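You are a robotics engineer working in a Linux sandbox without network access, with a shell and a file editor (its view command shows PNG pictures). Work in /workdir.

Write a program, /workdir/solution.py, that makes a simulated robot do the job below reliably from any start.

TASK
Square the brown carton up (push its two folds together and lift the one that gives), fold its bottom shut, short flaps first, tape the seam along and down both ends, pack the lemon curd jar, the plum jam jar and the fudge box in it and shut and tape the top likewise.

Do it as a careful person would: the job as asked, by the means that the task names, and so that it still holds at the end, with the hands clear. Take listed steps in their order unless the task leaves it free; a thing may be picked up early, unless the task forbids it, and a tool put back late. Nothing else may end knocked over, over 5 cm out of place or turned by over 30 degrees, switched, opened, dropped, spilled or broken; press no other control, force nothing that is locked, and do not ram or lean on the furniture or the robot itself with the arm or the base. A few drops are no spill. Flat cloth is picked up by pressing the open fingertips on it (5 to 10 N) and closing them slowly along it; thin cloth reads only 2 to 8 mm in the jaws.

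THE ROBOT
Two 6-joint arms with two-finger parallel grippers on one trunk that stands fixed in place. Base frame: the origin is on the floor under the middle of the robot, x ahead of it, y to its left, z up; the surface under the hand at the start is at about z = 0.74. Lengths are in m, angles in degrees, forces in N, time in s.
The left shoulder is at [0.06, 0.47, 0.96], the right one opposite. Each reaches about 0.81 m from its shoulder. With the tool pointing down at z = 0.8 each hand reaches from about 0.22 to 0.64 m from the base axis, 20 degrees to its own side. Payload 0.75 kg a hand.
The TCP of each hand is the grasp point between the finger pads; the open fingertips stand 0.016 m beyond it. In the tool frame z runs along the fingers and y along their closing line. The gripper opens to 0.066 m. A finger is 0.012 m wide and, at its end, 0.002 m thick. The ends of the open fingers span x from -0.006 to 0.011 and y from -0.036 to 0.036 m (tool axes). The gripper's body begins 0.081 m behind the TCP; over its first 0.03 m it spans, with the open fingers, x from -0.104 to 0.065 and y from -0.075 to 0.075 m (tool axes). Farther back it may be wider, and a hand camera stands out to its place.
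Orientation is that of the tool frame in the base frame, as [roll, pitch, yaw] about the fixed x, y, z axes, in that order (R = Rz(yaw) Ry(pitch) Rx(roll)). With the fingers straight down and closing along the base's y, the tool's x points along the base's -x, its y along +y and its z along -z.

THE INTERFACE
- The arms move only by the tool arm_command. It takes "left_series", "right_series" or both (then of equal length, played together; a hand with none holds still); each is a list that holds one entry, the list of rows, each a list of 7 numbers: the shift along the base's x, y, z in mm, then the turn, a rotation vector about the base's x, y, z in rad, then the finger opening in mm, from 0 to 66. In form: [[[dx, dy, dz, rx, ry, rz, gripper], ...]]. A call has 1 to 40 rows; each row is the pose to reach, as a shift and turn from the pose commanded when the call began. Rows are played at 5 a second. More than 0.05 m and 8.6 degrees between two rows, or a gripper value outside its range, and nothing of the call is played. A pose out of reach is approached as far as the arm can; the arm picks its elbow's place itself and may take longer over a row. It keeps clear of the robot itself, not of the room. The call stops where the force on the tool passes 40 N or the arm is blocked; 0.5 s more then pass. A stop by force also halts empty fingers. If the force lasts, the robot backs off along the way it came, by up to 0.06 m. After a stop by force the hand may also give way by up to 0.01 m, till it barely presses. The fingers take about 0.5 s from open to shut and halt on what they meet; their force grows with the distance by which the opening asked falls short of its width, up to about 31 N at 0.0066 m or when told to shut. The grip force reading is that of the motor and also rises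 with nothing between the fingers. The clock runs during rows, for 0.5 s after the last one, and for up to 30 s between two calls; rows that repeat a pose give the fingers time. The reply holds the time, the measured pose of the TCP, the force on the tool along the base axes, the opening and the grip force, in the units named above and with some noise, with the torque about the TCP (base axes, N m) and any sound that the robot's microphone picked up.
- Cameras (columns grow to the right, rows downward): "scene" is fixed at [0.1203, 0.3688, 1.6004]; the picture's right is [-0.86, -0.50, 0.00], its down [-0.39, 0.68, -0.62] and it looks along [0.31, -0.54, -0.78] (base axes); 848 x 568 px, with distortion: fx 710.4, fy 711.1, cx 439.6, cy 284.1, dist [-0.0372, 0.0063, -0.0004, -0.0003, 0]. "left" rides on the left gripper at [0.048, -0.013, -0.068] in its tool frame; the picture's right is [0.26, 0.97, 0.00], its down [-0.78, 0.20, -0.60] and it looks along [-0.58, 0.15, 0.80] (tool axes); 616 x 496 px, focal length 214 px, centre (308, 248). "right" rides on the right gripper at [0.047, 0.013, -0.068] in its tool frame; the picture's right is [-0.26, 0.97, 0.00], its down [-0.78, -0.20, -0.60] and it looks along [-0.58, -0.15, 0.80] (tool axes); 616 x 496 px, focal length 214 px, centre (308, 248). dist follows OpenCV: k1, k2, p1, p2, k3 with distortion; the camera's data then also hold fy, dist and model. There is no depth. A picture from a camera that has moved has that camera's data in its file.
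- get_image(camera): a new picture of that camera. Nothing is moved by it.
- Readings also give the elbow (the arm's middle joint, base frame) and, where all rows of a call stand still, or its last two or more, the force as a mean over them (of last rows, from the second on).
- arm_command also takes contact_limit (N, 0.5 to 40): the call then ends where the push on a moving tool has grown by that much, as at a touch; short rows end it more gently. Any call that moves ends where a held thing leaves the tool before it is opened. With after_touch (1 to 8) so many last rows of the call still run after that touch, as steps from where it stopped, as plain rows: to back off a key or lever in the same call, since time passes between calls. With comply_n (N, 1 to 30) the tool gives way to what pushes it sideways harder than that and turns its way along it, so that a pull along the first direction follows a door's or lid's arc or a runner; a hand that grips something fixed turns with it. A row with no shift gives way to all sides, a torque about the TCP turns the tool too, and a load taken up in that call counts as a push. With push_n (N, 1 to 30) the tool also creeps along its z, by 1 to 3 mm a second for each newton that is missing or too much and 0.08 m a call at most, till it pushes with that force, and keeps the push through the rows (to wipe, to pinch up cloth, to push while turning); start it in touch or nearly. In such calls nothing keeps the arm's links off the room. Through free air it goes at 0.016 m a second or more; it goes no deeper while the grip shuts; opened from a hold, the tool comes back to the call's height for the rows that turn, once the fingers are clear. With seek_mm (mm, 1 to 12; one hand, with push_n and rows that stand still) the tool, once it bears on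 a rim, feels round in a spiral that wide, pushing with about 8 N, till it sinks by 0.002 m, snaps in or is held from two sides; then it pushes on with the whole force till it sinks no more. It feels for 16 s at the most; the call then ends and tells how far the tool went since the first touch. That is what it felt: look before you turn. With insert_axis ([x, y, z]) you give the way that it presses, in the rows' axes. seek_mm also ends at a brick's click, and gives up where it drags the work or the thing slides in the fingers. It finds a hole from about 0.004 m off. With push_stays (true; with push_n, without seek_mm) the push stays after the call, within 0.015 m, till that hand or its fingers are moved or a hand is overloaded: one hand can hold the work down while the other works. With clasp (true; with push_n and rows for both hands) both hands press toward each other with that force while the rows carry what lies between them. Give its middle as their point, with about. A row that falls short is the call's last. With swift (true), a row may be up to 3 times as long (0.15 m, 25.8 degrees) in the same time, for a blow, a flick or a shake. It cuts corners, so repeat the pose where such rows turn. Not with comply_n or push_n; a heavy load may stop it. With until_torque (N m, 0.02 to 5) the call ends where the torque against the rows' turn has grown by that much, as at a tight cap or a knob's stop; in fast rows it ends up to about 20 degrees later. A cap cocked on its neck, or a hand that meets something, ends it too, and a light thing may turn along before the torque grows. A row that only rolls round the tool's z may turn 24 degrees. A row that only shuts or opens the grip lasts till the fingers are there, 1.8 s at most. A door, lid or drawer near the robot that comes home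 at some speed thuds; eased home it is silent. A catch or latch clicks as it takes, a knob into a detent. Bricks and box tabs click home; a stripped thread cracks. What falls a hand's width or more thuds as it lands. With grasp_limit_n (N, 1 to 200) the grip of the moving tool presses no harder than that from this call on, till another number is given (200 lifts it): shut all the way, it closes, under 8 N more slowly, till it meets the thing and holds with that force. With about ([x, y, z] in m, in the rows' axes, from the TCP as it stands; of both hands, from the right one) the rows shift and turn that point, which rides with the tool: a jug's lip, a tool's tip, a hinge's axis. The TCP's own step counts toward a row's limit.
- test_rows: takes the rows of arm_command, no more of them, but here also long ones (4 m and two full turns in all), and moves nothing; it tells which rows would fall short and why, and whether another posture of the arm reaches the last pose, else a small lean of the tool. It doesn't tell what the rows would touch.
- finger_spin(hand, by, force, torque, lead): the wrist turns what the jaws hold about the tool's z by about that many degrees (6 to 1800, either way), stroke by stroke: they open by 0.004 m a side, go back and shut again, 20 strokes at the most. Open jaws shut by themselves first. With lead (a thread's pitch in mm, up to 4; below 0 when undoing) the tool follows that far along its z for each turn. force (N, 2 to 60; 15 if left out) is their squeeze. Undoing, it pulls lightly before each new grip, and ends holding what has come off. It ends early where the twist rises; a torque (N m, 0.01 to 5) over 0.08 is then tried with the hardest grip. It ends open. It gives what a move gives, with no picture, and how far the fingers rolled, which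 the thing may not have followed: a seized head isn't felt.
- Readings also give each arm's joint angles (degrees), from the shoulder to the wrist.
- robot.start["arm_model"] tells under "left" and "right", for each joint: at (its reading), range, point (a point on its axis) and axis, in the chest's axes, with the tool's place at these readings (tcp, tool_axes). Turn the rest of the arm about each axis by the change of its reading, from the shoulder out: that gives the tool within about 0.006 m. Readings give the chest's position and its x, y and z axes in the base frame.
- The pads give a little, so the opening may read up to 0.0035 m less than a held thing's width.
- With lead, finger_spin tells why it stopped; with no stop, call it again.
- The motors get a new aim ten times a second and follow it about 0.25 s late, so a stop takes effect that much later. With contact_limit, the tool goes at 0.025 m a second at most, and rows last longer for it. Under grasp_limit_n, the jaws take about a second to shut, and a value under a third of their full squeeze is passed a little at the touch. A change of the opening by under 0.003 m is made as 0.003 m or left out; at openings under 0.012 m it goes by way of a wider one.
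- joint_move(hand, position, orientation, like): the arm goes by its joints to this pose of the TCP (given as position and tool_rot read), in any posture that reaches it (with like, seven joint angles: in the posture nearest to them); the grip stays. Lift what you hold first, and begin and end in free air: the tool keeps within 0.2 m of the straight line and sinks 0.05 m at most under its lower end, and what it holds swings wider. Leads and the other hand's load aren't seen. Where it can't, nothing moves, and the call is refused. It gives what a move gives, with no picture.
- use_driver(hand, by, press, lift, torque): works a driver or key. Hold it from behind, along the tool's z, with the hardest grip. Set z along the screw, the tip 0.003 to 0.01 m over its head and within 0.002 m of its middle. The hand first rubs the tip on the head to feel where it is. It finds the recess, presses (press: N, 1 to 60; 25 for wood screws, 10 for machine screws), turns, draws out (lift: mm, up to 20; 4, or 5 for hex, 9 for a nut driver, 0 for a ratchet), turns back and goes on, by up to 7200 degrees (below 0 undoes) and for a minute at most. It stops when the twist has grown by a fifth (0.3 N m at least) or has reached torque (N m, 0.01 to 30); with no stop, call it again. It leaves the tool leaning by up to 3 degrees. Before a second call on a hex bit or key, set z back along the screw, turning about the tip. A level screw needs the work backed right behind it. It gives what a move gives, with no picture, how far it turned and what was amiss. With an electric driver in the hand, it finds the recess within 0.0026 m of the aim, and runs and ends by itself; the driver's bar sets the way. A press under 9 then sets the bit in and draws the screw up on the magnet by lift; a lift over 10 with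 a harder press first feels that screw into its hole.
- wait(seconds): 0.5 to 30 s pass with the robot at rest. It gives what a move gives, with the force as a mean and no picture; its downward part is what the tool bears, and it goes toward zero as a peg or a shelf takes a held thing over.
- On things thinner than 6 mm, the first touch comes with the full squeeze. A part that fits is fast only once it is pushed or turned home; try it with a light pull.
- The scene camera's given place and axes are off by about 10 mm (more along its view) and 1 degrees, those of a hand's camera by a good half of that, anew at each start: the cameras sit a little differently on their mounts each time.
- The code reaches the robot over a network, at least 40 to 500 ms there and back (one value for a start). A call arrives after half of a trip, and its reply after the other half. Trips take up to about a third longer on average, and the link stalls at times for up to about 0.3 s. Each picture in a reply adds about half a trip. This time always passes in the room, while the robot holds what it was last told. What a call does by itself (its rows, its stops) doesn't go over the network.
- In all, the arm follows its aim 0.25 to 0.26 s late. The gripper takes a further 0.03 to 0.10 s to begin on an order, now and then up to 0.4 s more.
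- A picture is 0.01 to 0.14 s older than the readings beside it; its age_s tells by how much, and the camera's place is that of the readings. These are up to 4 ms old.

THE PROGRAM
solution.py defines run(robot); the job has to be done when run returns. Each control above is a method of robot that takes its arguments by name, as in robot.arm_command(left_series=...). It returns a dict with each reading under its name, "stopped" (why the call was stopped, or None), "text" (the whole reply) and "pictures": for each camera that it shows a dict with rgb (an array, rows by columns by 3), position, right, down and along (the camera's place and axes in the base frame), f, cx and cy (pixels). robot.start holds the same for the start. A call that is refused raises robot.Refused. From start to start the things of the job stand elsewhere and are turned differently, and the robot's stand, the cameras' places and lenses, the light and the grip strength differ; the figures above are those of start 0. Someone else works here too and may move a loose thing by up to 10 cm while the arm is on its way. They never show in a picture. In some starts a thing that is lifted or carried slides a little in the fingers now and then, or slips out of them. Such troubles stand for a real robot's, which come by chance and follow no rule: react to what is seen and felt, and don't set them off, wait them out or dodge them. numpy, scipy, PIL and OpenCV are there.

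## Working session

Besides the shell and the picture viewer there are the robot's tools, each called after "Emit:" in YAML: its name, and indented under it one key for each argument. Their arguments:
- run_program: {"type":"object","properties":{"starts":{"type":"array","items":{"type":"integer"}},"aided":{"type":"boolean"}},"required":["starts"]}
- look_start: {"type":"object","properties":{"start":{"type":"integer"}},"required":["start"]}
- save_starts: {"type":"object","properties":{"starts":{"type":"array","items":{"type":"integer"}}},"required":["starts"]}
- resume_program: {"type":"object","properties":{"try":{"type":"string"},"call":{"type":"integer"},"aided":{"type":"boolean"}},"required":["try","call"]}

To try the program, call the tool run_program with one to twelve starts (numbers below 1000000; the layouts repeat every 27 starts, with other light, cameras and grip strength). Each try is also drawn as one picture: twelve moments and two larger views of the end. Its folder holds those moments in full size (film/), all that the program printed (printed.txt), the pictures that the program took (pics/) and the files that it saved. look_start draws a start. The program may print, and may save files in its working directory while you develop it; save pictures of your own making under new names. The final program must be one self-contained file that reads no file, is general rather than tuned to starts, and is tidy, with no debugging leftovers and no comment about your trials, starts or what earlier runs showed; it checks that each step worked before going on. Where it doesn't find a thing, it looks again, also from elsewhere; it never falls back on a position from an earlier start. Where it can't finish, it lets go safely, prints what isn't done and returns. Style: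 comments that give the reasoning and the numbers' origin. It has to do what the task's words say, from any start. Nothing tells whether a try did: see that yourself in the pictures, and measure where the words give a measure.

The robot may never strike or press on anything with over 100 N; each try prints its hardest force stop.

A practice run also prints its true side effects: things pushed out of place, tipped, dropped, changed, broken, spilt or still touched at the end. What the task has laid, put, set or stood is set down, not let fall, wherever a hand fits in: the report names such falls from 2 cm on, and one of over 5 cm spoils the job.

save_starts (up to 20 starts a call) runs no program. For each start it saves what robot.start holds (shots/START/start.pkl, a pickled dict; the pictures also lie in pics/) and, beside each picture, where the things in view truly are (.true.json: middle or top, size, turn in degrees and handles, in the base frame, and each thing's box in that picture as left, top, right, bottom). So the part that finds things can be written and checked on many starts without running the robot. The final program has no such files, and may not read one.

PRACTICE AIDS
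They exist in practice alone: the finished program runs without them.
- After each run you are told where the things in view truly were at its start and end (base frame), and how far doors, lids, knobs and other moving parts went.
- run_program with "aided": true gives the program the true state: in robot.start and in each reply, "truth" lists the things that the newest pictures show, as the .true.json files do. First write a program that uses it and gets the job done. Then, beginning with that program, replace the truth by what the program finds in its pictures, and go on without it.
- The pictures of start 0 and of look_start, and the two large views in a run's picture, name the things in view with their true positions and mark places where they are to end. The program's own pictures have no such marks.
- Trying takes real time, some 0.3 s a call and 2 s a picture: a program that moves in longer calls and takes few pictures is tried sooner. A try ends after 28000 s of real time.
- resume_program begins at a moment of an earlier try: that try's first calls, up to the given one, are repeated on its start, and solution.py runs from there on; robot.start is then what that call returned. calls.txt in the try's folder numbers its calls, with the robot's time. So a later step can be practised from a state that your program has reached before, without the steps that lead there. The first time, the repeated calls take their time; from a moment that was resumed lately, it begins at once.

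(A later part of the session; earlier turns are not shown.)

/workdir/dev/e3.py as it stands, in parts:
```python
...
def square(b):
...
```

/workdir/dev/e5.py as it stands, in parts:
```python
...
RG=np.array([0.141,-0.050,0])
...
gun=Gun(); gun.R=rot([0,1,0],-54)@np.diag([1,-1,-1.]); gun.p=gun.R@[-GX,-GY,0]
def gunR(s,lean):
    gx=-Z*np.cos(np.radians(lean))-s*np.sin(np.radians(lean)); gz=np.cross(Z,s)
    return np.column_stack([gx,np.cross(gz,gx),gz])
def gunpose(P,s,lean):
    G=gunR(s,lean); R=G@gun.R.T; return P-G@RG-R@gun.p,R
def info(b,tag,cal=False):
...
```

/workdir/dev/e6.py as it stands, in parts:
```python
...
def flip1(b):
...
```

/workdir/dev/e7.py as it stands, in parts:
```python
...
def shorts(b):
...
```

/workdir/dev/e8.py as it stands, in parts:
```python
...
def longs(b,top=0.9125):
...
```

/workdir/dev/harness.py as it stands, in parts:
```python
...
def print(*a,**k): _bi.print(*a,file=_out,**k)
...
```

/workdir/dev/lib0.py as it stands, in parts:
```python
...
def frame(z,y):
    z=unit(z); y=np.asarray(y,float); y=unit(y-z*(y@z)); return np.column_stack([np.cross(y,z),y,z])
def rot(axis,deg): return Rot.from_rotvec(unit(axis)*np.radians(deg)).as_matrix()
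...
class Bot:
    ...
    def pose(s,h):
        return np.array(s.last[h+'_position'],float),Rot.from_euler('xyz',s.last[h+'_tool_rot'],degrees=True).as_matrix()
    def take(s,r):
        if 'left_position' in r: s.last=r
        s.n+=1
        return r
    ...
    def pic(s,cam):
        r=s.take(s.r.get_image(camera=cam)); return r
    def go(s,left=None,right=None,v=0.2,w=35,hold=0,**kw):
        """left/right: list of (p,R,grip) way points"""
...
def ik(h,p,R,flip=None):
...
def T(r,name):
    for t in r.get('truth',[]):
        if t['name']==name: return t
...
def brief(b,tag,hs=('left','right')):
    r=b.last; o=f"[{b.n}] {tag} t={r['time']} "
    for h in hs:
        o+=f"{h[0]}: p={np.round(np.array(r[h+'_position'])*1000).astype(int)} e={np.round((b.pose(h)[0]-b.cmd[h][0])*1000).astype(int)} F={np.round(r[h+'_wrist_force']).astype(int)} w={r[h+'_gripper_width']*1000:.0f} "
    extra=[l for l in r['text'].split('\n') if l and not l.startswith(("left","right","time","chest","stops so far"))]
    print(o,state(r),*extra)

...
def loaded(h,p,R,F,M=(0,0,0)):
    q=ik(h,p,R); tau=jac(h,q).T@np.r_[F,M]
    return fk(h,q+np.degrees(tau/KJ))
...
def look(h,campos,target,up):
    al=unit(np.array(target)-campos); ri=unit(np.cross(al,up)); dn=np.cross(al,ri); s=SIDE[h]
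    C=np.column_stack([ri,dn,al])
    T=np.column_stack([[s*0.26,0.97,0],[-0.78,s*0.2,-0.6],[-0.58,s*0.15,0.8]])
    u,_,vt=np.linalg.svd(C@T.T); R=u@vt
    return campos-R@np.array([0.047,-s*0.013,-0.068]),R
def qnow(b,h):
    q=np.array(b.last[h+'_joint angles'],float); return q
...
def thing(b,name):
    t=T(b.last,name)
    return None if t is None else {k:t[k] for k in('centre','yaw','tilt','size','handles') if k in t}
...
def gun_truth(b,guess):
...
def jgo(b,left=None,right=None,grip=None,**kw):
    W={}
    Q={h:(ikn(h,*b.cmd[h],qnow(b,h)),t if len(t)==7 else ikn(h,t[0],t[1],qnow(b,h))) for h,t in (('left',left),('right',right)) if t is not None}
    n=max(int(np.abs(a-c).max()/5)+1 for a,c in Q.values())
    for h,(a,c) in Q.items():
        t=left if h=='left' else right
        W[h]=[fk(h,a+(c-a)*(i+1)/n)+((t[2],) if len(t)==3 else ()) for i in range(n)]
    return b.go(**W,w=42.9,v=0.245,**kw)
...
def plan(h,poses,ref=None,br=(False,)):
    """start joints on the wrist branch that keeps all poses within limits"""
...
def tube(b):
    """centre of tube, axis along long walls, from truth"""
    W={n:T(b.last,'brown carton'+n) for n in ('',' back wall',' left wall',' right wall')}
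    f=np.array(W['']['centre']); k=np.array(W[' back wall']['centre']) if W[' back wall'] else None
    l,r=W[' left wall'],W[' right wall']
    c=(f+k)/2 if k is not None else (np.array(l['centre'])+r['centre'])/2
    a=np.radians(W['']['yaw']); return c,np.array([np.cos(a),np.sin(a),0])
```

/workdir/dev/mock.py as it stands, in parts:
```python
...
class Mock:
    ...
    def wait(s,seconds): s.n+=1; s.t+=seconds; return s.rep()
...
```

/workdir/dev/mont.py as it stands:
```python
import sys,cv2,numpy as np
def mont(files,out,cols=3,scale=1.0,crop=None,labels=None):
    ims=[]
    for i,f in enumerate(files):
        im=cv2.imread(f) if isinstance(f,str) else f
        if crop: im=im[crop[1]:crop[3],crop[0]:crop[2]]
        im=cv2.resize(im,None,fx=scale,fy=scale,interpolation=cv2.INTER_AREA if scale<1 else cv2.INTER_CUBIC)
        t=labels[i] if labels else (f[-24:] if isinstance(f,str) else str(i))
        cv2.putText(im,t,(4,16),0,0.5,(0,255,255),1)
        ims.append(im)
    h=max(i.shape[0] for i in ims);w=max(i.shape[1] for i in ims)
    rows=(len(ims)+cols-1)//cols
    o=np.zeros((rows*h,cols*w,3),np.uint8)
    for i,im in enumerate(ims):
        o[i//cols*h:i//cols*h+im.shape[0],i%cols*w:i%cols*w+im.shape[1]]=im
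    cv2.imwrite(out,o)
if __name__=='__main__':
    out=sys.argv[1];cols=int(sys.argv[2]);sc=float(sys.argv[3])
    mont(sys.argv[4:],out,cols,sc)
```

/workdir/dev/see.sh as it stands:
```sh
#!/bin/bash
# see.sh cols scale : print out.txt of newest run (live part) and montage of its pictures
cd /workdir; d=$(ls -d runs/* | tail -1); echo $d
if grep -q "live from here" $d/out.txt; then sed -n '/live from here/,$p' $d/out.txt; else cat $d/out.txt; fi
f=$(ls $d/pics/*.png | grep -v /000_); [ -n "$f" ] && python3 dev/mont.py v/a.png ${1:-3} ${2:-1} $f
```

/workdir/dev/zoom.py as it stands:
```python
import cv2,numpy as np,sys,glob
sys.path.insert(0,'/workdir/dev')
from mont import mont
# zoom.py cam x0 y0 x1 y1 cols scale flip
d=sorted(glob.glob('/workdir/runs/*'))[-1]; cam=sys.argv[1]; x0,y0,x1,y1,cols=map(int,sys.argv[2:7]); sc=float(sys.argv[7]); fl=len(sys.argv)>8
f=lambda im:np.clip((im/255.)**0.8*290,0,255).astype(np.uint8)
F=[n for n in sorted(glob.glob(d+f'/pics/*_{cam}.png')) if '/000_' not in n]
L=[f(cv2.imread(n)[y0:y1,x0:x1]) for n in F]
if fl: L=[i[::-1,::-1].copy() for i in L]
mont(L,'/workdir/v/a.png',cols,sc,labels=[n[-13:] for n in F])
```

Emit:
resume_program:
  try: "046_start11"
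  call: 107
  aided: true

```text
start 11: the program ran to its end; ended at 180 s after 10 calls; force stops 0; side effects: gift carton front bottom is still touched; gift gun is still touched; picture: runs/047_start11/film.png
truly, at the start (base frame, m): brown carton middle [0.494, -0.057, 0.742], turned -88.0 degrees; lemon curd jar middle [0.336, 0.157, 0.772], turned 67.0 degrees; brown carton inside top [0.452, -0.058, 0.818], turned -88.0 degrees; plum jam jar middle [0.69, 0.217, 0.772], turned 40.0 degrees; fudge box middle [0.558, 0.223, 0.757], turned 90.0 degrees; brown carton left bottom flap middle [0.411, -0.029, 0.748], turned to 0.0 degrees (shut 90.0, open 0.0); brown carton front bottom flap middle [0.408, -0.06, 0.742], turned to 0.0 degrees (shut 90.0, open 0.0); brown carton back bottom flap middle [0.413, -0.209, 0.751], turned to 0.0 degrees (shut 90.0, open 0.0); brown carton left wall middle [0.493, -0.027, 0.748], turned to 2.0 degrees (shut 90.0, open 0.0); brown carton right bottom flap middle [0.418, -0.239, 0.744], turned to -0.0 degrees (shut 90.0, open 0.0); brown carton back wall middle [0.499, -0.207, 0.751], turned to 178.0 degrees (shut 90.0, open 0.0); brown carton left top flap middle [0.576, -0.024, 0.748], turned to 0.0 degrees (shut 90.0, open 0.0); brown carton right wall middle [0.5, -0.237, 0.744], turned to 2.0 degrees (shut 90.0, open 0.0); brown carton front top flap middle [0.581, -0.054, 0.742], turned to 0.0 degrees (shut 90.0, open 0.0); brown carton back top flap middle [0.586, -0.204, 0.751], turned to 0.0 degrees (shut 90.0, open 0.0)
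truly, at the end (base frame, m): brown carton middle [0.395, -0.192, 0.864], turned 3.0 degrees; lemon curd jar middle [0.336, 0.157, 0.772], turned 67.0 degrees; brown carton inside top [0.391, -0.115, 0.906], turned 3.0 degrees; plum jam jar middle [0.69, 0.217, 0.772], turned 40.0 degrees; fudge box middle [0.558, 0.223, 0.757], turned 90.0 degrees; brown carton left bottom flap middle [0.324, -0.12, 0.902], turned to 99.6 degrees (shut 90.0, open 0.0); brown carton front bottom flap middle [0.393, -0.154, 0.912], turned to 90.7 degrees (shut 90.0, open 0.0); brown carton back bottom flap middle [0.393, -0.076, 0.912], turned to 90.5 degrees (shut 90.0, open 0.0); red tape gun middle [0.43, -0.107, 1.072], turned 11.0 degrees; brown carton left wall middle [0.286, -0.121, 0.864], turned to 88.5 degrees (shut 90.0, open 0.0); brown carton right bottom flap middle [0.461, -0.11, 0.905], turned to 94.8 degrees (shut 90.0, open 0.0); brown carton left top flap middle [0.286, -0.121, 0.781], turned to -0.0 degrees (shut 90.0, open 0.0); brown carton right wall middle [0.499, -0.109, 0.864], turned to 88.5 degrees (shut 90.0, open 0.0); brown carton front top flap middle [0.395, -0.191, 0.778], turned to 1.9 degrees (shut 90.0, open 0.0); brown carton right top flap middle [0.499, -0.109, 0.781], turned to -0.0 degrees (shut 90.0, open 0.0)
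truly, parts that move: brown carton left bottom flap turns from 90 (shut) to 0 (open) degrees: 0 at the start, 0 to 99.6 on the way, 99.6 at the end; brown carton front bottom flap turns from 90 (shut) to 0 (open) degrees: 0 at the start, 0 to 90.7 on the way, 90.7 at the end; brown carton back bottom flap turns from 90 (shut) to 0 (open) degrees: 0 at the start, 0 to 90.6 on the way, 90.5 at the end; brown carton left wall turns from 90 (shut) to 0 (open) degrees: 2 at the start, 2 to 88.5 on the way, 88.5 at the end; brown carton right bottom flap turns from 90 (shut) to 0 (open) degrees: -0 at the start, -0 to 94.8 on the way, 94.8 at the end; brown carton back wall turns from 90 (shut) to 0 (open) degrees: 178 at the start, 91.5 to 178 on the way, 91.5 at the end; brown carton left top flap turns from 90 (shut) to 0 (open) degrees: 0 at the start, 0 to 0 on the way, -0 at the end; brown carton right wall turns from 90 (shut) to 0 (open) degrees: 2 at the start, 2 to 88.5 on the way, 88.5 at the end
```

```bash
cd /workdir; bash dev/see.sh 2 1 | cut -c1-330;  python3 dev/zoom.py scene 380 220 530 360 3 2.6
```

```text
runs/047_start11
======== live from here
[108] on 0.13 0.045 t=173.6 e=[ 11.   3. -22.] er=[-1.  3.  0.] F=[10.  5. -3.] M=[0.11, 0.15, 0.0] w=21.8 Lz=0.9186 LF=[-1.  3. 19.] roller est [ 522. -107.  936.] true [525. -88. 933.] slip [3. 5. 1.] C[0.395, -0.191, 0.864] yaw3.0 tilt90 
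[110] on 0.075 0.045 t=175.9 e=[  9.   4. -16.] er=[-1.  4.  1.] F=[10.  6. -1.] M=[-0.04, 0.36, 0.11] w=21.8 Lz=0.9186 LF=[-2.  2. 19.] roller est [ 465. -110.  941.] true [467. -91. 939.] slip [1. 6. 1.] C[0.395, -0.191, 0.864] yaw3.0 tilt90 
[112] on 0.075 0.01 t=177.4 e=[6. 2. 4.] er=[0. 0. 1.] F=[5. 2. 8.] M=[-0.24, -0.07, 0.15] w=21.8 Lz=0.9185 LF=[-1.  3. 18.] roller est [ 473. -106.  928.] true [476. -87. 927.] slip [3. 5. 1.] C[0.395, -0.191, 0.864] yaw3.0 tilt90 
[114] on 0.075 -0.005 t=178.5 e=[ 3.  2. 16.] er=[ 1. -1.  2.] F=[ 4.  2. 12.] M=[-0.14, -0.26, 0.1] w=21.8 Lz=0.9185 LF=[-2.  2. 18.] roller est [ 476. -102.  927.] true [477. -87. 926.] slip [-1.  5.  1.] C[0.395, -0.191, 0.864] yaw3.0 tilt90 
[116] on 0.04 -0.005 t=180.1 e=[ 8.  1. 11.] er=[-0. -3.  3.] F=[4. 3. 8.] M=[-0.04, -0.62, 0.18] w=22.0 Lz=0.9184 LF=[-1.  2. 19.] roller est [ 452. -108.  923.] true [459. -98. 925.] slip [-1.  3.  3.] C[0.395, -0.192, 0.864] yaw3.0 tilt90  heard: snap, rip
```

View /workdir/v/a.png

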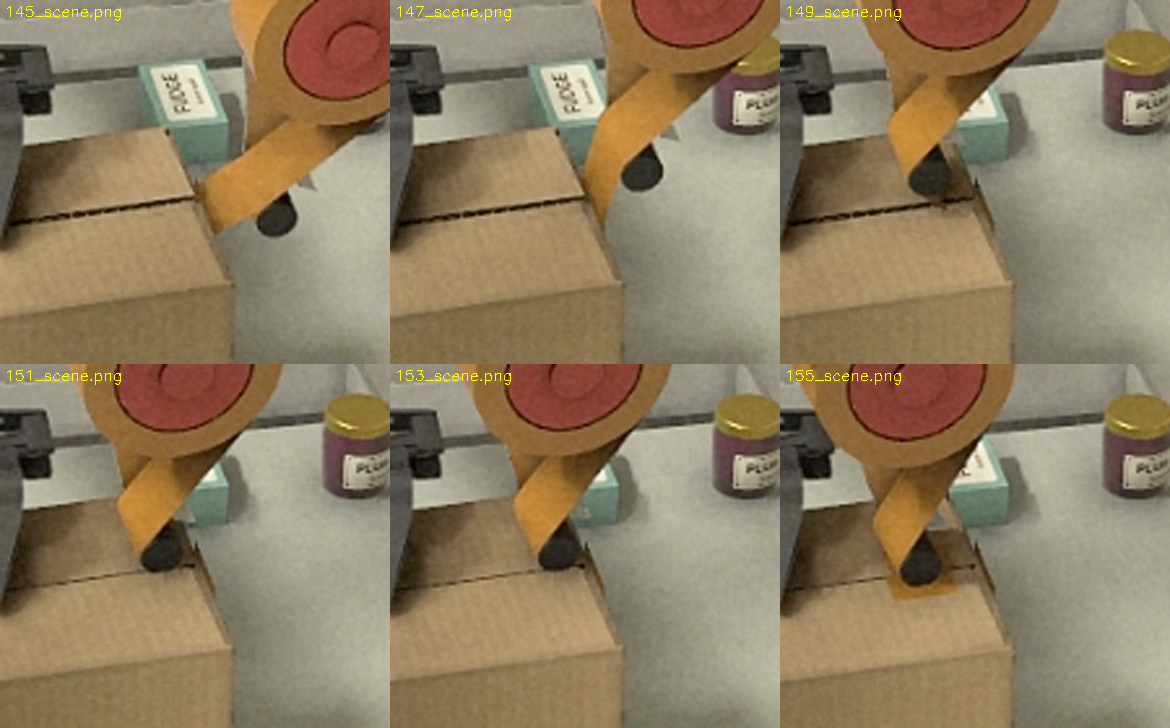

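```bash
cd /workdir; cat > dev/f1.py <<'E'
VERB=True
PSI=-25; SPOT=np.array([0.39,-0.085,0])
def box(b,z=0):
    c,u=tube(b); c[2]=z; u=u*np.sign(u[0]); return c,u,np.cross(Z,u)
def turn(b):
    c,u=tube(b); n=np.cross(Z,u)
    p=c-0.0767*n; p[2]=0.935; R=frame(-Z,-n); W=[]
    for f in np.linspace(0,1,12):
        Q=rot(Z,f*(3+PSI+np.degrees(np.arctan2(n[0],n[1])))); q=c+(SPOT-c)*f+Q@(p-c); q[2]=p[2]; W.append((q,Q@R))
    e=np.radians(40); L=frame([0,-np.cos(e),-np.sin(e)],[-1,0,0])
    b.grip['right']=40
    jgo(b,left=ik('left',np.array([0.38,0.15,1.05]),L,False),right=plan('right',[(p+0.085*Z,R)]+W,qnow(b,'right')))
    b.go(right=(p,R,40),v=0.1); b.go(right=(None,R,0),hold=2)
    b.go(right=W,v=0.1,w=30); brief(b,'turned'); b.pic('scene'); b.take(b.r.wait(seconds=0.5))
def press(c,u,s,hh,el,x,g=50,F=0,Fz=0):
    d=-np.cross(Z,u); H=c-0.0767*d; e=np.radians(el)
    z=d*np.cos(e)-Z*np.sin(e); X=d*np.sin(e)+Z*np.cos(e); R=np.column_stack([X,np.cross(z,X),z])
    return loaded('left',H+s*d+hh*Z+x*u-R@[-0.006,0,0.016],R,F*d-Fz*Z)+(g,)
GX=-0.05; GY=-0.0174; RG=np.array([0.141,-0.050,0]); GW=5
def tool_on(c,gx,tilt):
    gy=np.cross(Z,gx); t=np.radians(tilt)
    return c+GX*gx+GY*gy,frame(-Z*np.cos(t)+gx*np.sin(t),-gy)
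def fetch(b):
    G=T(b.last,'red tape gun'); a=np.radians(G['yaw']); gx=np.array([np.cos(a),np.sin(a),0]); c=np.array(G['centre']); c[2]=0.765
    gun.home=c,gx
    p,R=tool_on(c,gx,28)
    jgo(b,right=ik('right',p+0.12*Z,R,False))
    b.go(right=(p+0.04*Z,R,50))
    for i in range(2): b.go(right=(b.cmd['right'][0]+p-b.pose('right')[0],R,50),v=0.05)
    b.go(right=(None,R,0),hold=2); b.pic('right'); info(b,'shut')
    b.go(right=[(p+0.06*Z,R),(p+0.3*Z,R)],v=0.1); b.pic('right'); b.take(b.r.wait(seconds=0.5)); info(b,'lift',True)
def roll(c,u,x,z,lean,Fu=0,Fz=0):
    P=c+x*u+z*Z; G=gunR(-u,lean); p,R=gunpose(P,-u,lean)
    F=Fu*u+Fz*Z; M=np.cross(P-p,F)+np.cross(P-G@RG-p,GW*Z)
    R=rot(G[:,2],np.degrees(M@G[:,2]/14))@R
    return loaded('right',p,R,F+GW*Z,M)
def rel(b,c,u,tag):
    r=b.last; p,R=b.pose('right'); g=gun_truth(b,R@gun.R); A=np.array([u,np.cross(Z,u),Z]); c2,u2,n2=box(b,c[2]); A2=np.array([u2,n2,Z])
    o=f"[{b.n}] {tag} est {np.round(A@(p+R@(gun.p+gun.R@RG)-c)*1000)} "
    if g: o+=f"true {np.round(A2@(g[0]+g[1]@RG-c2)*1000)} lean {np.degrees(np.arctan2(g[1][:,0]@u2,-g[1][2,0])):.0f} roll {np.degrees(np.arcsin(g[1][2,2])):.0f} yaw {np.degrees(np.arcsin(g[1][:,2]@u2)):.0f} slip {np.round(Rot.from_matrix((R@gun.R).T@g[1]).as_rotvec(degrees=True))}"
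    print(o,f"M {A@r['right_moment']@[0,1,0]:.2f} w={r['right_gripper_width']*1000:.1f} LF {r['left_wrist_force'][2]:.0f} box {np.round(A@(c2-c)*1000)[:2]} {np.degrees(np.arcsin(u2@A[1])):.0f} q6={r['right_joint angles'][5]:.0f}",*[l for l in r['text'].split('\n') if l.startswith('heard')])
def tape(b,top,x0=-0.04):
    c,u,n=box(b,top)
    b.go(left=press(c,u,0.097,0,24,x0,Fz=15))
    A=roll(c-0.10*n,u,0.145,0.0,10)
    jgo(b,right=ik('right',*A,False))
    b.go(right=roll(c,u,0.145,-0.05,10),v=0.1)
    b.pic('scene'); b.pic('left'); b.take(b.r.wait(seconds=0.5)); info(b,'upright',True); c,u,n=box(b,top)
    def step(*a): b.go(right=roll(c,u,*a),v=0.04); rel(b,c,u,a)
    step(0.125,-0.052,10); step(0.119,-0.052,10,-5.5); b.pic('scene')
    for z in (-0.03,-0.012,0.002): step(0.119,z,10,-5.5,5)
    step(0.114,0.009,12,-7,2); step(0.104,0.0125,15,-6,-3); step(0.09,0.0125,18,-5,-6); b.pic('scene')
    step(0.04,0.0125,25,-5,-6); step(0.04,0.0125,25,0,-3); b.pic('left')
    b.go(left=[press(c,u,0.095,0.02,24,x0),press(c,u,0.02,0.02,24,x0),press(c,u,0.02,0,24,x0,Fz=16)],v=0.08); rel(b,c,u,'aside')
    c,u,n=box(b,top)
    step(-0.02,0.0125,38,-5,-6); step(-0.09,0.0125,55,-5,-6); step(-0.107,0.0125,58,-4,-6)
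    step(-0.115,0.009,58,0,-7); step(-0.119,0.0,58,5,-6); step(-0.119,-0.02,58,6,-5); step(-0.119,-0.04,58,6,-5); step(-0.119,-0.055,58,6,-5); b.pic('scene')
    for l in (50,44,38): step(-0.12,-0.055,l,1,0)
    step(-0.16,-0.02,45); step(-0.2,0.06,45); b.pic('scene')
def ends(b,top):
    c,u,n=box(b,top)
    b.go(right=roll(c-0.2*n,u,-0.05,0.1,30))
    p,R=b.cmd['left']; b.go(left=[(p+0.06*Z,R),(p+0.08*n+0.12*Z,R)])
    L=look('left',c-0.22*u+0.06*n+0.06*Z,c-0.107*u-0.02*Z,Z); print(ik('left',*L,False))
    jgo(b,left=ik('left',*L,False)); b.pic('left')
def run(robot):
    b=Bot(robot); square(b); flip1(b); shorts(b); turn(b); longs(b); fetch(b); tape(b,0.9145); ends(b,0.9145)
E
bash dev/mk.sh "dev/lib0.py dev/e3.py dev/e6.py dev/e7.py dev/e8.py dev/e5.py dev/f1.py" 030_start11 56
```

```text
(no output)
```

Emit:
resume_program:
  try: "030_start11"
  call: 56
  aided: true

```text
start 11: the program ran to its end; ended at 221 s after 77 calls; force stops 1, the hardest at 40 N; side effects: gift gun is still touched; picture: runs/048_start11/film.png
truly, at the start (base frame, m): brown carton middle [0.494, -0.057, 0.742], turned -88.0 degrees; lemon curd jar middle [0.336, 0.157, 0.772], turned 67.0 degrees; brown carton inside top [0.452, -0.058, 0.818], turned -88.0 degrees; plum jam jar middle [0.69, 0.217, 0.772], turned 40.0 degrees; fudge box middle [0.558, 0.223, 0.757], turned 90.0 degrees; brown carton left bottom flap middle [0.411, -0.029, 0.748], turned to 0.0 degrees (shut 90.0, open 0.0); brown carton front bottom flap middle [0.408, -0.06, 0.742], turned to 0.0 degrees (shut 90.0, open 0.0); brown carton back bottom flap middle [0.413, -0.209, 0.751], turned to 0.0 degrees (shut 90.0, open 0.0); brown carton left wall middle [0.493, -0.027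, 0.748], turned to 2.0 degrees (shut 90.0, open 0.0); brown carton right bottom flap middle [0.418, -0.239, 0.744], turned to -0.0 degrees (shut 90.0, open 0.0); brown carton back wall middle [0.499, -0.207, 0.751], turned to 178.0 degrees (shut 90.0, open 0.0); brown carton left top flap middle [0.576, -0.024, 0.748], turned to 0.0 degrees (shut 90.0, open 0.0); brown carton right wall middle [0.5, -0.237, 0.744], turned to 2.0 degrees (shut 90.0, open 0.0); brown carton front top flap middle [0.581, -0.054, 0.742], turned to 0.0 degrees (shut 90.0, open 0.0); brown carton back top flap middle [0.586, -0.204, 0.751], turned to 0.0 degrees (shut 90.0, open 0.0)
truly, at the end (base frame, m): brown carton middle [0.382, -0.148, 0.864], turned -21.0 degrees; lemon curd jar middle [0.336, 0.157, 0.772], turned 67.0 degrees; brown carton inside top [0.41, -0.076, 0.906], turned -21.0 degrees; plum jam jar middle [0.69, 0.217, 0.772], turned 40.0 degrees; fudge box middle [0.558, 0.223, 0.757], turned 90.0 degrees; red tape gun middle [0.278, -0.236, 1.171], turned -22.0 degrees; brown carton left wall middle [0.314, -0.039, 0.864], turned to 87.4 degrees (shut 90.0, open 0.0); brown carton left bottom flap middle [0.348, -0.054, 0.905], turned to 95.1 degrees (shut 90.0, open 0.0); brown carton back bottom flap middle [0.43, -0.043, 0.912], turned to 90.4 degrees (shut 90.0, open 0.0); brown carton left top flap middle [0.314, -0.039, 0.782], turned to -0.0 degrees (shut 90.0, open 0.0); brown carton front bottom flap middle [0.396, -0.112, 0.912], turned to 90.4 degrees (shut 90.0, open 0.0); brown carton back wall middle [0.444, -0.007, 0.864], turned to 92.6 degrees (shut 90.0, open 0.0); brown carton right bottom flap middle [0.478, -0.101, 0.906], turned to 93.4 degrees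 (shut 90.0, open 0.0); brown carton back top flap middle [0.444, -0.008, 0.778], turned to 1.7 degrees (shut 90.0, open 0.0); brown carton front top flap middle [0.382, -0.147, 0.778], turned to 0.9 degrees (shut 90.0, open 0.0); brown carton right wall middle [0.513, -0.116, 0.864], turned to 87.4 degrees (shut 90.0, open 0.0)
truly, parts that move: brown carton left bottom flap turns from 90 (shut) to 0 (open) degrees: 0 at the start, 0 to 167.6 on the way, 95.1 at the end; brown carton front bottom flap turns from 90 (shut) to 0 (open) degrees: 0 at the start, -0.4 to 90.5 on the way, 90.4 at the end; brown carton back bottom flap turns from 90 (shut) to 0 (open) degrees: 0 at the start, 0 to 90.4 on the way, 90.4 at the end; brown carton left wall turns from 90 (shut) to 0 (open) degrees: 2 at the start, 2 to 135.1 on the way, 87.4 at the end; brown carton right bottom flap turns from 90 (shut) to 0 (open) degrees: -0 at the start, -0 to 168.2 on the way, 93.4 at the end; brown carton back wall turns from 90 (shut) to 0 (open) degrees: 178 at the start, 45 to 178 on the way, 92.6 at the end; brown carton left top flap turns from 90 (shut) to 0 (open) degrees: 0 at the start, 0 to 0 on the way, -0 at the end; brown carton right wall turns from 90 (shut) to 0 (open) degrees: 2 at the start, 2 to 135.1 on the way, 87.4 at the end
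```

```bash
cd /workdir; bash dev/see.sh 4 0.55 | cut -c1-260
```

```text
runs/048_start11
======== live from here
[60] turned t=94.0 l: p=[ 384  148 1050] e=[ 4 -1  0] F=[ 3 -2 -1] w=66 r: p=[ 363 -157  938] e=[ 1 -1  3] F=[-6 -6  1] w=2  C[0.363, -0.159, 0.864] yaw-22.0 tilt90 fbf=2 lbf=95 rbf=94 lw=87 rw=87 
tube [ 0.3955 -0.0895  0.864 ] [ 0.9272 -0.3746  0.    ]
[  64.2818   22.7355    0.       71.9986  -22.8071   63.2487 -131.3362] [ 28.1   3.2   0.  100.8  49.3  60.   99. ]
[66] over t=108.6 l: p=[ 361    8 1020] e=[2 0 2] F=[-4  8 -2] w=40 r: p=[ 302 -224  985] e=[2 2 2] F=[6 2 1] w=66  C[0.363, -0.159, 0.864] yaw-22.0 tilt90 fbf=1 lbf=95 lw=87 rbf=94 rw=87 
[68] clamp t=111.3 l: p=[388  -5 944] e=[ 1 -1  7] F=[0 0 4] w=2 r: p=[ 302 -224  985] e=[2 2 1] F=[4 3 1] w=66  C[0.364, -0.159, 0.864] yaw-22.0 tilt90 lbf=95 fbf=1 lw=87 rbf=94 rw=87 
[69] right flap t=114.5 l: p=[403   6 944] e=[16  9  6] F=[3 4 3] w=2 r: p=[ 343 -135  909] e=[ 9  1 15] F=[ 1 -3 11] w=66  C[0.382, -0.148, 0.864] yaw-21.0 tilt90 bbf=2 fbf=90 lbf=95 lw=87 ftf=3 rbf=94 btf=3 rw=87 
[74] let go t=128.5 l: p=[ 411   52 1008] e=[2 0 2] F=[-7  5  0] w=50 r: p=[ 343 -135  909] e=[ 9  1 15] F=[ 1 -1 11] w=66  C[0.382, -0.148, 0.864] yaw-21.0 tilt90 fbf=90 lbf=95 bbf=1 lw=87 ftf=2 rbf=93 rw=87 btf=2 
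[75] left flap t=131.9 l: p=[372 -46 922] e=[ 4 -2 13] F=[ 2 -1  6] w=50 r: p=[ 343 -135  909] e=[ 9  1 15] F=[ 1  0 11] w=66  C[0.382, -0.148, 0.864] yaw-21.0 tilt90 lbf=95 bbf=90 fbf=90 lw=87 rbf=93 ftf=2 btf=2 rw=87 
[78] across t=133.8 l: p=[361 -77 927] e=[6 4 6] F=[-4  7  4] w=50 r: p=[ 343 -135  909] e=[ 9  1 15] F=[ 1 -2 11] w=66  C[0.382, -0.148, 0.864] yaw-21.0 tilt90 lbf=95 fbf=90 bbf=82 lw=87 rbf=93 ftf=2 rw=87 btf=2 
[79] press t=134.8 l: p=[360 -79 919] e=[ 7 -2 22] F=[ 2  1 11] w=50 r: p=[ 343 -135  908] e=[ 9  1 15] F=[ 1 -2 10] w=66  C[0.382, -0.148, 0.864] yaw-21.0 tilt90 lbf=95 fbf=90 bbf=87 lw=87 rbf=93 ftf=2 rw=87 btf=2 
[80] off t=136.4 l: p=[359 -81 919] e=[ 6 -4 22] F=[ 3 -1 13] w=50 r: p=[ 301 -234 1016] e=[5 2 2] F=[5 4 1] w=66  C[0.381, -0.15, 0.864] yaw-21.0 tilt90 lbf=95 fbf=90 bbf=87 lw=87 rbf=93 ftf=4 rw=87 
[90] shut t=151.1 e=[2. 0. 7.] er=[ 0.  1. -1.] F=[-1. -0.  4.] M=[0.05, -0.11, -0.04] w=22.0 Lz=0.9194 LF=[ 2. -2. 12.] roller est [ 653. -567.  677.] true [ 675. -566.  769.] slip [  0. -27.   0.] C[0.381, -0.15, 0.864] yaw-21.0 tilt90 lbf=95 fbf=90 bbf=87 l
[93] lift t=156.2 e=[  2.   0. -17.] er=[-0.  5. -0.] F=[ 2.  0. -8.] M=[-0.05, 0.11, -0.02] w=21.8 Lz=0.9194 LF=[ 2. -0. 12.] roller est [ 651. -564.  952.] true [ 664. -569.  979.] slip [-2. -7. -1.] CAL [ 0.0399 -0.0177  0.0344] [ -2.637  -47.3061   0.1666]
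[99] upright t=165.0 e=[  1.   0. -10.] er=[-0.  2.  1.] F=[-6. -4. -4.] M=[-0.09, 0.23, 0.07] w=21.8 Lz=0.9193 LF=[-4.  4. 24.] roller est [ 552. -129.  873.] true [ 557. -131.  867.] slip [-0. -1.  3.] CAL [ 0.0416 -0.0158  0.0387] [ -1.792  -46.6831  -2.317
[100] (0.125, -0.052, 10) est [134.   6. -54.] true [132.   6. -54.] lean 10 roll -0 yaw -1 slip [ 2. -0. -1.] M -0.03 w=21.8 LF 23 box [0. 0.] 0 q6=50
[101] (0.119, -0.052, 10, -5.5) est [ 99.   1. -55.] true [120.   3. -59.] lean 9 roll -1 yaw -3 slip [2. 1. 6.] M -1.66 w=23.1 LF 23 box [0. 0.] 0 q6=53
[103] (0.119, -0.03, 10, -5.5, 5) est [ 99.   8. -23.] true [121.   9. -27.] lean 9 roll -2 yaw -2 slip [1. 0. 6.] M -1.33 w=23.1 LF 23 box [0. 0.] 0 q6=57 heard: rip
[104] (0.119, -0.012, 10, -5.5, 5) est [98.  9. -1.] true [121.  11.  -5.] lean 9 roll -3 yaw -5 slip [4. 1. 6.] M -1.28 w=23.1 LF 24 box [-0.  0.] 0 q6=60 heard: rip
[105] (0.119, 0.002, 10, -5.5, 5) est [58. 26. 21.] true [59. 21. 18.] lean -2 roll -2 yaw -5 slip [ 1. -1. -0.] M -0.06 w=21.6 LF 22 box [1. 1.] 0 q6=63 heard: rip
[106] (0.114, 0.009, 12, -7, 2) est [32. 29. 18.] true [32. 26. 15.] lean -4 roll -1 yaw -5 slip [ 2. -1. -1.] M -0.03 w=21.8 LF 24 box [1. 1.] 0 q6=63
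[107] (0.104, 0.0125, 15, -6, -3) est [30. 24. 15.] true [32. 24. 12.] lean 0 roll -1 yaw -8 slip [ 4. -1.  0.] M 0.40 w=21.8 LF 23 box [ 0. -1.] 0 q6=59
[108] (0.09, 0.0125, 18, -5, -6) est [32. 19. 14.] true [32. 22. 12.] lean 5 roll -2 yaw -7 slip [ 3. -0. -0.] M 0.19 w=21.8 LF 24 box [ 0. -3.] 0 q6=54
[110] (0.04, 0.0125, 25, -5, -6) est [18.  6. 10.] true [40. 14. 12.] lean 22 roll -4 yaw -8 slip [4. 1. 6.] M -0.90 w=22.7 LF 24 box [ 0. -5.] 0 q6=44
[111] (0.04, 0.0125, 25, 0, -3) est [38.  6.  9.] true [45. 12. 12.] lean 25 roll -1 yaw -2 slip [ 3. -0.  2.] M 0.23 w=21.8 LF 24 box [ 0. -5.] 0 q6=42 heard: snap, rip
[113] aside est [39.  5.  9.] true [44.  7. 12.] lean 25 roll -0 yaw -0 slip [ 1. -0.  1.] M 0.15 w=21.8 LF 25 box [ 0. -3.] 0 q6=42
[114] (-0.02, 0.0125, 38, -5, -6) est [-70.  19.   4.] true [-59.  14.  12.] lean 30 roll -3 yaw -2 slip [ 1. -1.  3.] M -0.74 w=22.0 LF 24 box [-0.  1.] 0 q6=40 heard: rip, rip, rip
[115] (-0.09, 0.0125, 55, -5, -6) est [-157.    6.  -32.] true [-156.   13.  -24.] lean 39 roll -7 yaw -4 slip [3. 1. 0.] M 0.47 w=21.8 LF 24 box [-0.  1.] 0 q6=56 heard: rip
[116] (-0.107, 0.0125, 58, -4, -6) est [-160.    4.  -32.] true [-159.   11.  -23.] lean 44 roll -7 yaw -3 slip [4. 1. 0.] M 0.49 w=21.8 LF 24 box [-0.  1.] 0 q6=60
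[117] (-0.115, 0.009, 58, 0, -7) est [-142.   -2.  -28.] true [-141.    5.  -18.] lean 48 roll -5 yaw -3 slip [3. 1. 0.] M 0.53 w=21.8 LF 24 box [-0.  1.] 0 q6=62
[118] (-0.119, 0.0, 58, 5, -6) est [-116.   -6.  -16.] true [-122.    0.  -11.] lean 53 roll -3 yaw -3 slip [ 3.  1. -2.] M 1.11 w=22.0 LF 23 box [-1.  2.] 0 q6=65
[119] (-0.119, -0.02, 58, 6, -5) est [-111.   -2.  -16.] true [-122.   -1.  -16.] lean 55 roll -3 yaw -3 slip [ 5. -1. -4.] M 0.85 w=22.4 LF 24 box [0. 3.] 0 q6=65 heard: rip
[120] (-0.119, -0.04, 58, 6, -5) est [-110.   -2.  -36.] true [-122.   -1.  -35.] lean 55 roll -3 yaw -3 slip [ 5. -1. -4.] M 0.79 w=22.4 LF 23 box [0. 3.] 0 q6=64 heard: rip
[121] (-0.119, -0.055, 58, 6, -5) est [-109.   -2.  -50.] true [-123.   -1.  -51.] lean 55 roll -3 yaw -3 slip [ 5. -1. -4.] M 0.81 w=22.4 LF 24 box [0. 3.] 0 q6=64 heard: rip
[123] (-0.12, -0.055, 50, 1, 0) est [-110.    2.  -52.] true [-122.   -1.  -51.] lean 49 roll -1 yaw -2 slip [ 4. -1. -4.] M 0.47 w=22.4 LF 24 box [-0.  3.] 0 q6=58
[124] (-0.12, -0.055, 44, 1, 0) est [-112.    4.  -51.] true [-123.    2.  -49.] lean 43 roll -1 yaw -2 slip [ 4. -1. -4.] M 0.43 w=22.4 LF 24 box [-0.  3.] 0 q6=52
[125] (-0.12, -0.055, 38, 1, 0) est [-114.    3.  -52.] true [-125.   -1.  -50.] lean 37 roll -0 yaw -2 slip [ 3. -1. -4.] M 0.41 w=22.4 LF 24 box [-0.  3.] 0 q6=48 heard: snap
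[126] (-0.16, -0.02, 45) est [-151.    2.  -12.] true [-162.    1.  -10.] lean 43 roll -2 yaw -2 slip [ 4. -1. -4.] M 0.52 w=22.4 LF 25 box [-0.  3.] 0 q6=60
[127] (-0.2, 0.06, 45) est [-189.    4.   71.] true [-197.   -0.   73.] lean 44 roll -2 yaw -2 slip [ 5. -1. -3.] M 0.33 w=22.4 LF 24 box [-0.  3.] 0 q6=72
[  74.8321   30.3927    0.      125.2975 -152.9161   72.9185  -25.5526]
```

View /workdir/v/a.png

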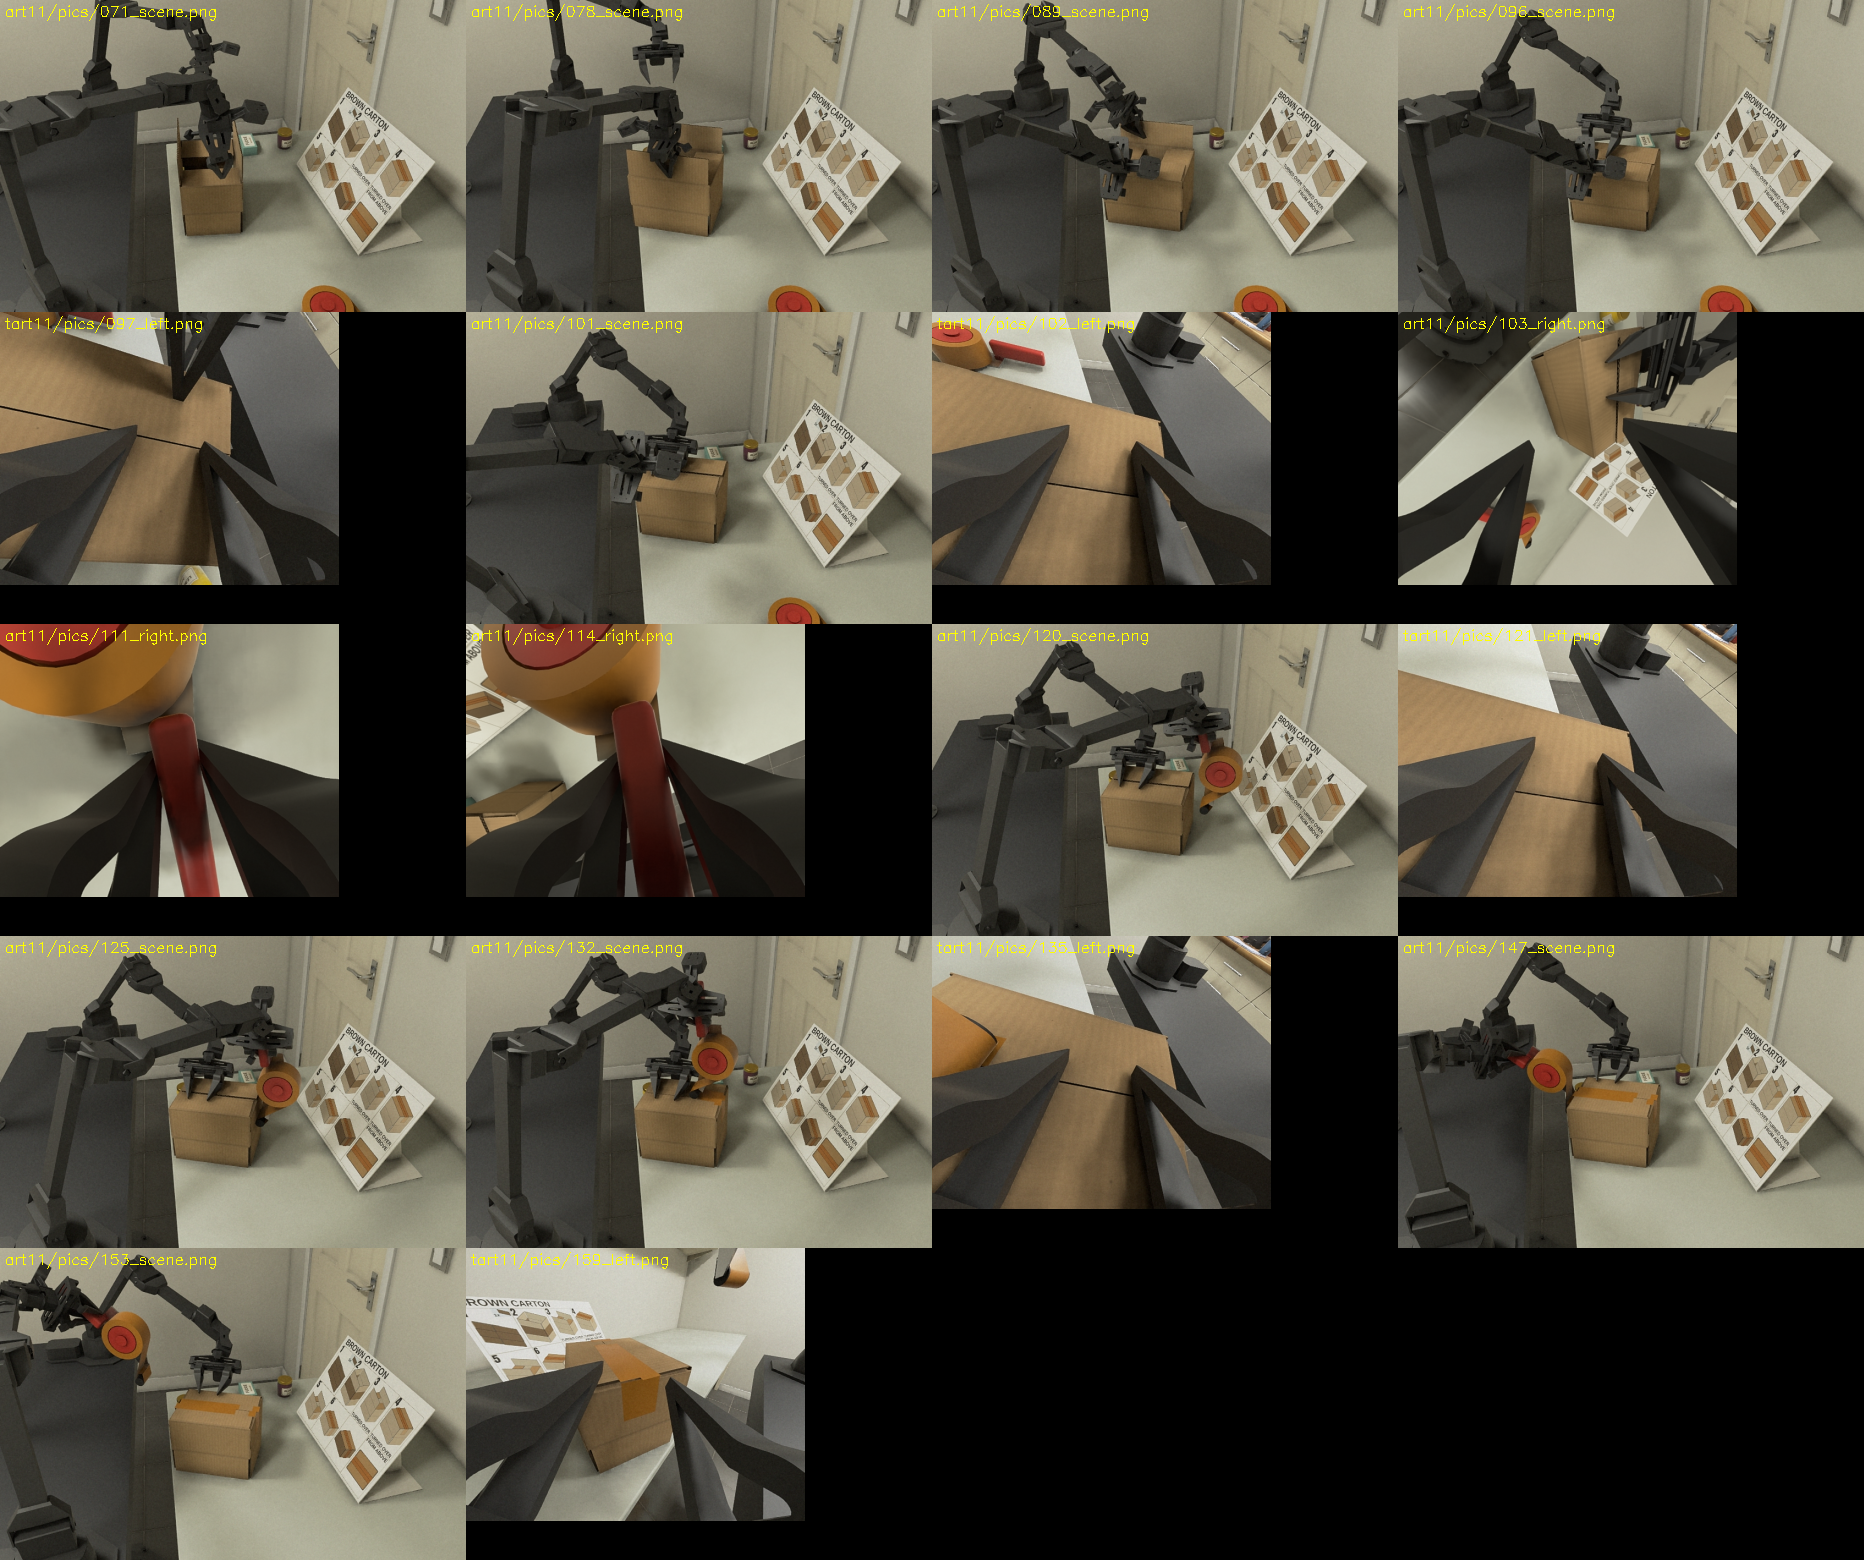

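```bash
cd /workdir; python3 - <<'E'
s=open('dev/f1.py').read()
i=s.index("    step(0.125,-0.052,10)"); j=s.index("def ends")
s=s[:i]+'''    step(0.125,-0.052,10); step(0.119,-0.052,10,-3.5); step(0.119,-0.04,10,-3.5,2)
    step(0.119,-0.02,10,-1.5,2); step(0.119,0.0,10,-1.5,2); step(0.119,0.018,12,-1.5,0); b.pic('scene')
    step(0.102,0.018,15); step(0.1,0.0125,15,-1,-4)
    step(0.04,0.0125,25,-2.5,-4); step(0.04,0.0125,25,0,-3); b.pic('left')
    b.go(left=[press(c,u,0.095,0.02,24,x0),press(c,u,0.02,0.02,24,x0),press(c,u,0.02,0,24,x0,Fz=14)],v=0.08); rel(b,c,u,'aside')
    c,u,n=box(b,top)
    step(-0.02,0.0125,38,-2.5,-4); step(-0.09,0.0125,55,-2.5,-4); step(-0.112,0.0125,58,-2.5,-4)
    step(-0.125,-0.008,58); step(-0.119,-0.008,58,4,-2); step(-0.119,-0.03,58,4,-3); step(-0.119,-0.055,58,4,-3); b.pic('scene')
    for l in (44,38,33): step(-0.12,-0.055,l,1,0)
    step(-0.16,-0.02,45); step(-0.2,0.06,45); b.pic('scene')
def putback(b):
    c,gx=gun.home; G=np.column_stack([gx,np.cross(Z,gx),Z]); R=G@gun.R.T; p=c+0.004*Z-R@gun.p
    jgo(b,right=ik('right',p+0.25*Z,R,False)); info(b,'over')
    b.go(right=(p+0.03*Z,R),v=0.1); info(b,'near'); 
    b.go(right=(p-0.008*Z,R),v=0.03); info(b,'down')
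    b.go(right=(None,None,45),hold=2); b.go(right=(p+0.15*Z,R),v=0.1); b.pic('right'); b.take(b.r.wait(seconds=0.5)); print(thing(b,'red tape gun'),gun.home)
'''+s[j:].replace("ends(b,0.9145)","ends(b,0.9145); putback(b)")
open('dev/f1.py','w').write(s)
E
bash dev/mk.sh "dev/lib0.py dev/e3.py dev/e6.py dev/e7.py dev/e8.py dev/e5.py dev/f1.py" 048_start11 100
```

```text
(no output)
```

Emit:
resume_program:
  try: "048_start11"
  call: 100
  aided: true

```text
start 11: the program ran to its end; ended at 237 s after 38 calls; force stops 0; side effects: none; picture: runs/049_start11/film.png
truly, at the start (base frame, m): brown carton middle [0.494, -0.057, 0.742], turned -88.0 degrees; lemon curd jar middle [0.336, 0.157, 0.772], turned 67.0 degrees; brown carton inside top [0.452, -0.058, 0.818], turned -88.0 degrees; plum jam jar middle [0.69, 0.217, 0.772], turned 40.0 degrees; fudge box middle [0.558, 0.223, 0.757], turned 90.0 degrees; brown carton left bottom flap middle [0.411, -0.029, 0.748], turned to 0.0 degrees (shut 90.0, open 0.0); brown carton front bottom flap middle [0.408, -0.06, 0.742], turned to 0.0 degrees (shut 90.0, open 0.0); brown carton back bottom flap middle [0.413, -0.209, 0.751], turned to 0.0 degrees (shut 90.0, open 0.0); brown carton left wall middle [0.493, -0.027, 0.748], turned to 2.0 degrees (shut 90.0, open 0.0); brown carton right bottom flap middle [0.418, -0.239, 0.744], turned to -0.0 degrees (shut 90.0, open 0.0); brown carton back wall middle [0.499, -0.207, 0.751], turned to 178.0 degrees (shut 90.0, open 0.0); brown carton left top flap middle [0.576, -0.024, 0.748], turned to 0.0 degrees (shut 90.0, open 0.0); brown carton right wall middle [0.5, -0.237, 0.744], turned to 2.0 degrees (shut 90.0, open 0.0); brown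 carton front top flap middle [0.581, -0.054, 0.742], turned to 0.0 degrees (shut 90.0, open 0.0); brown carton back top flap middle [0.586, -0.204, 0.751], turned to 0.0 degrees (shut 90.0, open 0.0)
truly, at the end (base frame, m): brown carton middle [0.382, -0.147, 0.864], turned -21.0 degrees; lemon curd jar middle [0.336, 0.157, 0.772], turned 67.0 degrees; brown carton inside top [0.409, -0.075, 0.906], turned -21.0 degrees; plum jam jar middle [0.69, 0.217, 0.772], turned 40.0 degrees; fudge box middle [0.558, 0.223, 0.757], turned 90.0 degrees; brown carton left wall middle [0.311, -0.037, 0.864], turned to 88.9 degrees (shut 90.0, open 0.0); brown carton left bottom flap middle [0.346, -0.052, 0.904], turned to 96.4 degrees (shut 90.0, open 0.0); brown carton back bottom flap middle [0.426, -0.04, 0.912], turned to 90.6 degrees (shut 90.0, open 0.0); brown carton left top flap middle [0.311, -0.037, 0.782], turned to -0.0 degrees (shut 90.0, open 0.0); red tape gun middle [0.548, -0.471, 0.769], turned -12.0 degrees; brown carton front bottom flap middle [0.395, -0.111, 0.912], turned to 90.6 degrees (shut 90.0, open 0.0); brown carton back wall middle [0.439, -0.005, 0.864], turned to 91.1 degrees (shut 90.0, open 0.0); brown carton back top flap middle [0.439, -0.006, 0.778], turned to 1.7 degrees (shut 90.0, open 0.0); brown carton right bottom flap middle [0.475, -0.1, 0.905], turned to 95.3 degrees (shut 90.0, open 0.0); brown carton front top flap middle [0.382, -0.147, 0.778], turned to 0.4 degrees (shut 90.0, open 0.0); brown carton right wall middle [0.51, -0.114, 0.864], turned to 88.9 degrees (shut 90.0, open 0.0)
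truly, parts that move: brown carton left bottom flap turns from 90 (shut) to 0 (open) degrees: 0 at the start, 0 to 98.9 on the way, 96.4 at the end; brown carton front bottom flap turns from 90 (shut) to 0 (open) degrees: 0 at the start, -0.4 to 90.8 on the way, 90.6 at the end; brown carton back bottom flap turns from 90 (shut) to 0 (open) degrees: 0 at the start, 0 to 90.6 on the way, 90.6 at the end; brown carton left wall turns from 90 (shut) to 0 (open) degrees: 2 at the start, 2 to 88.9 on the way, 88.9 at the end; brown carton right bottom flap turns from 90 (shut) to 0 (open) degrees: -0 at the start, -0 to 95.4 on the way, 95.3 at the end; brown carton back wall turns from 90 (shut) to 0 (open) degrees: 178 at the start, 91.1 to 178 on the way, 91.1 at the end; brown carton left top flap turns from 90 (shut) to 0 (open) degrees: 0 at the start, 0 to 0 on the way, -0 at the end; brown carton right wall turns from 90 (shut) to 0 (open) degrees: 2 at the start, 2 to 88.9 on the way, 88.9 at the end
```

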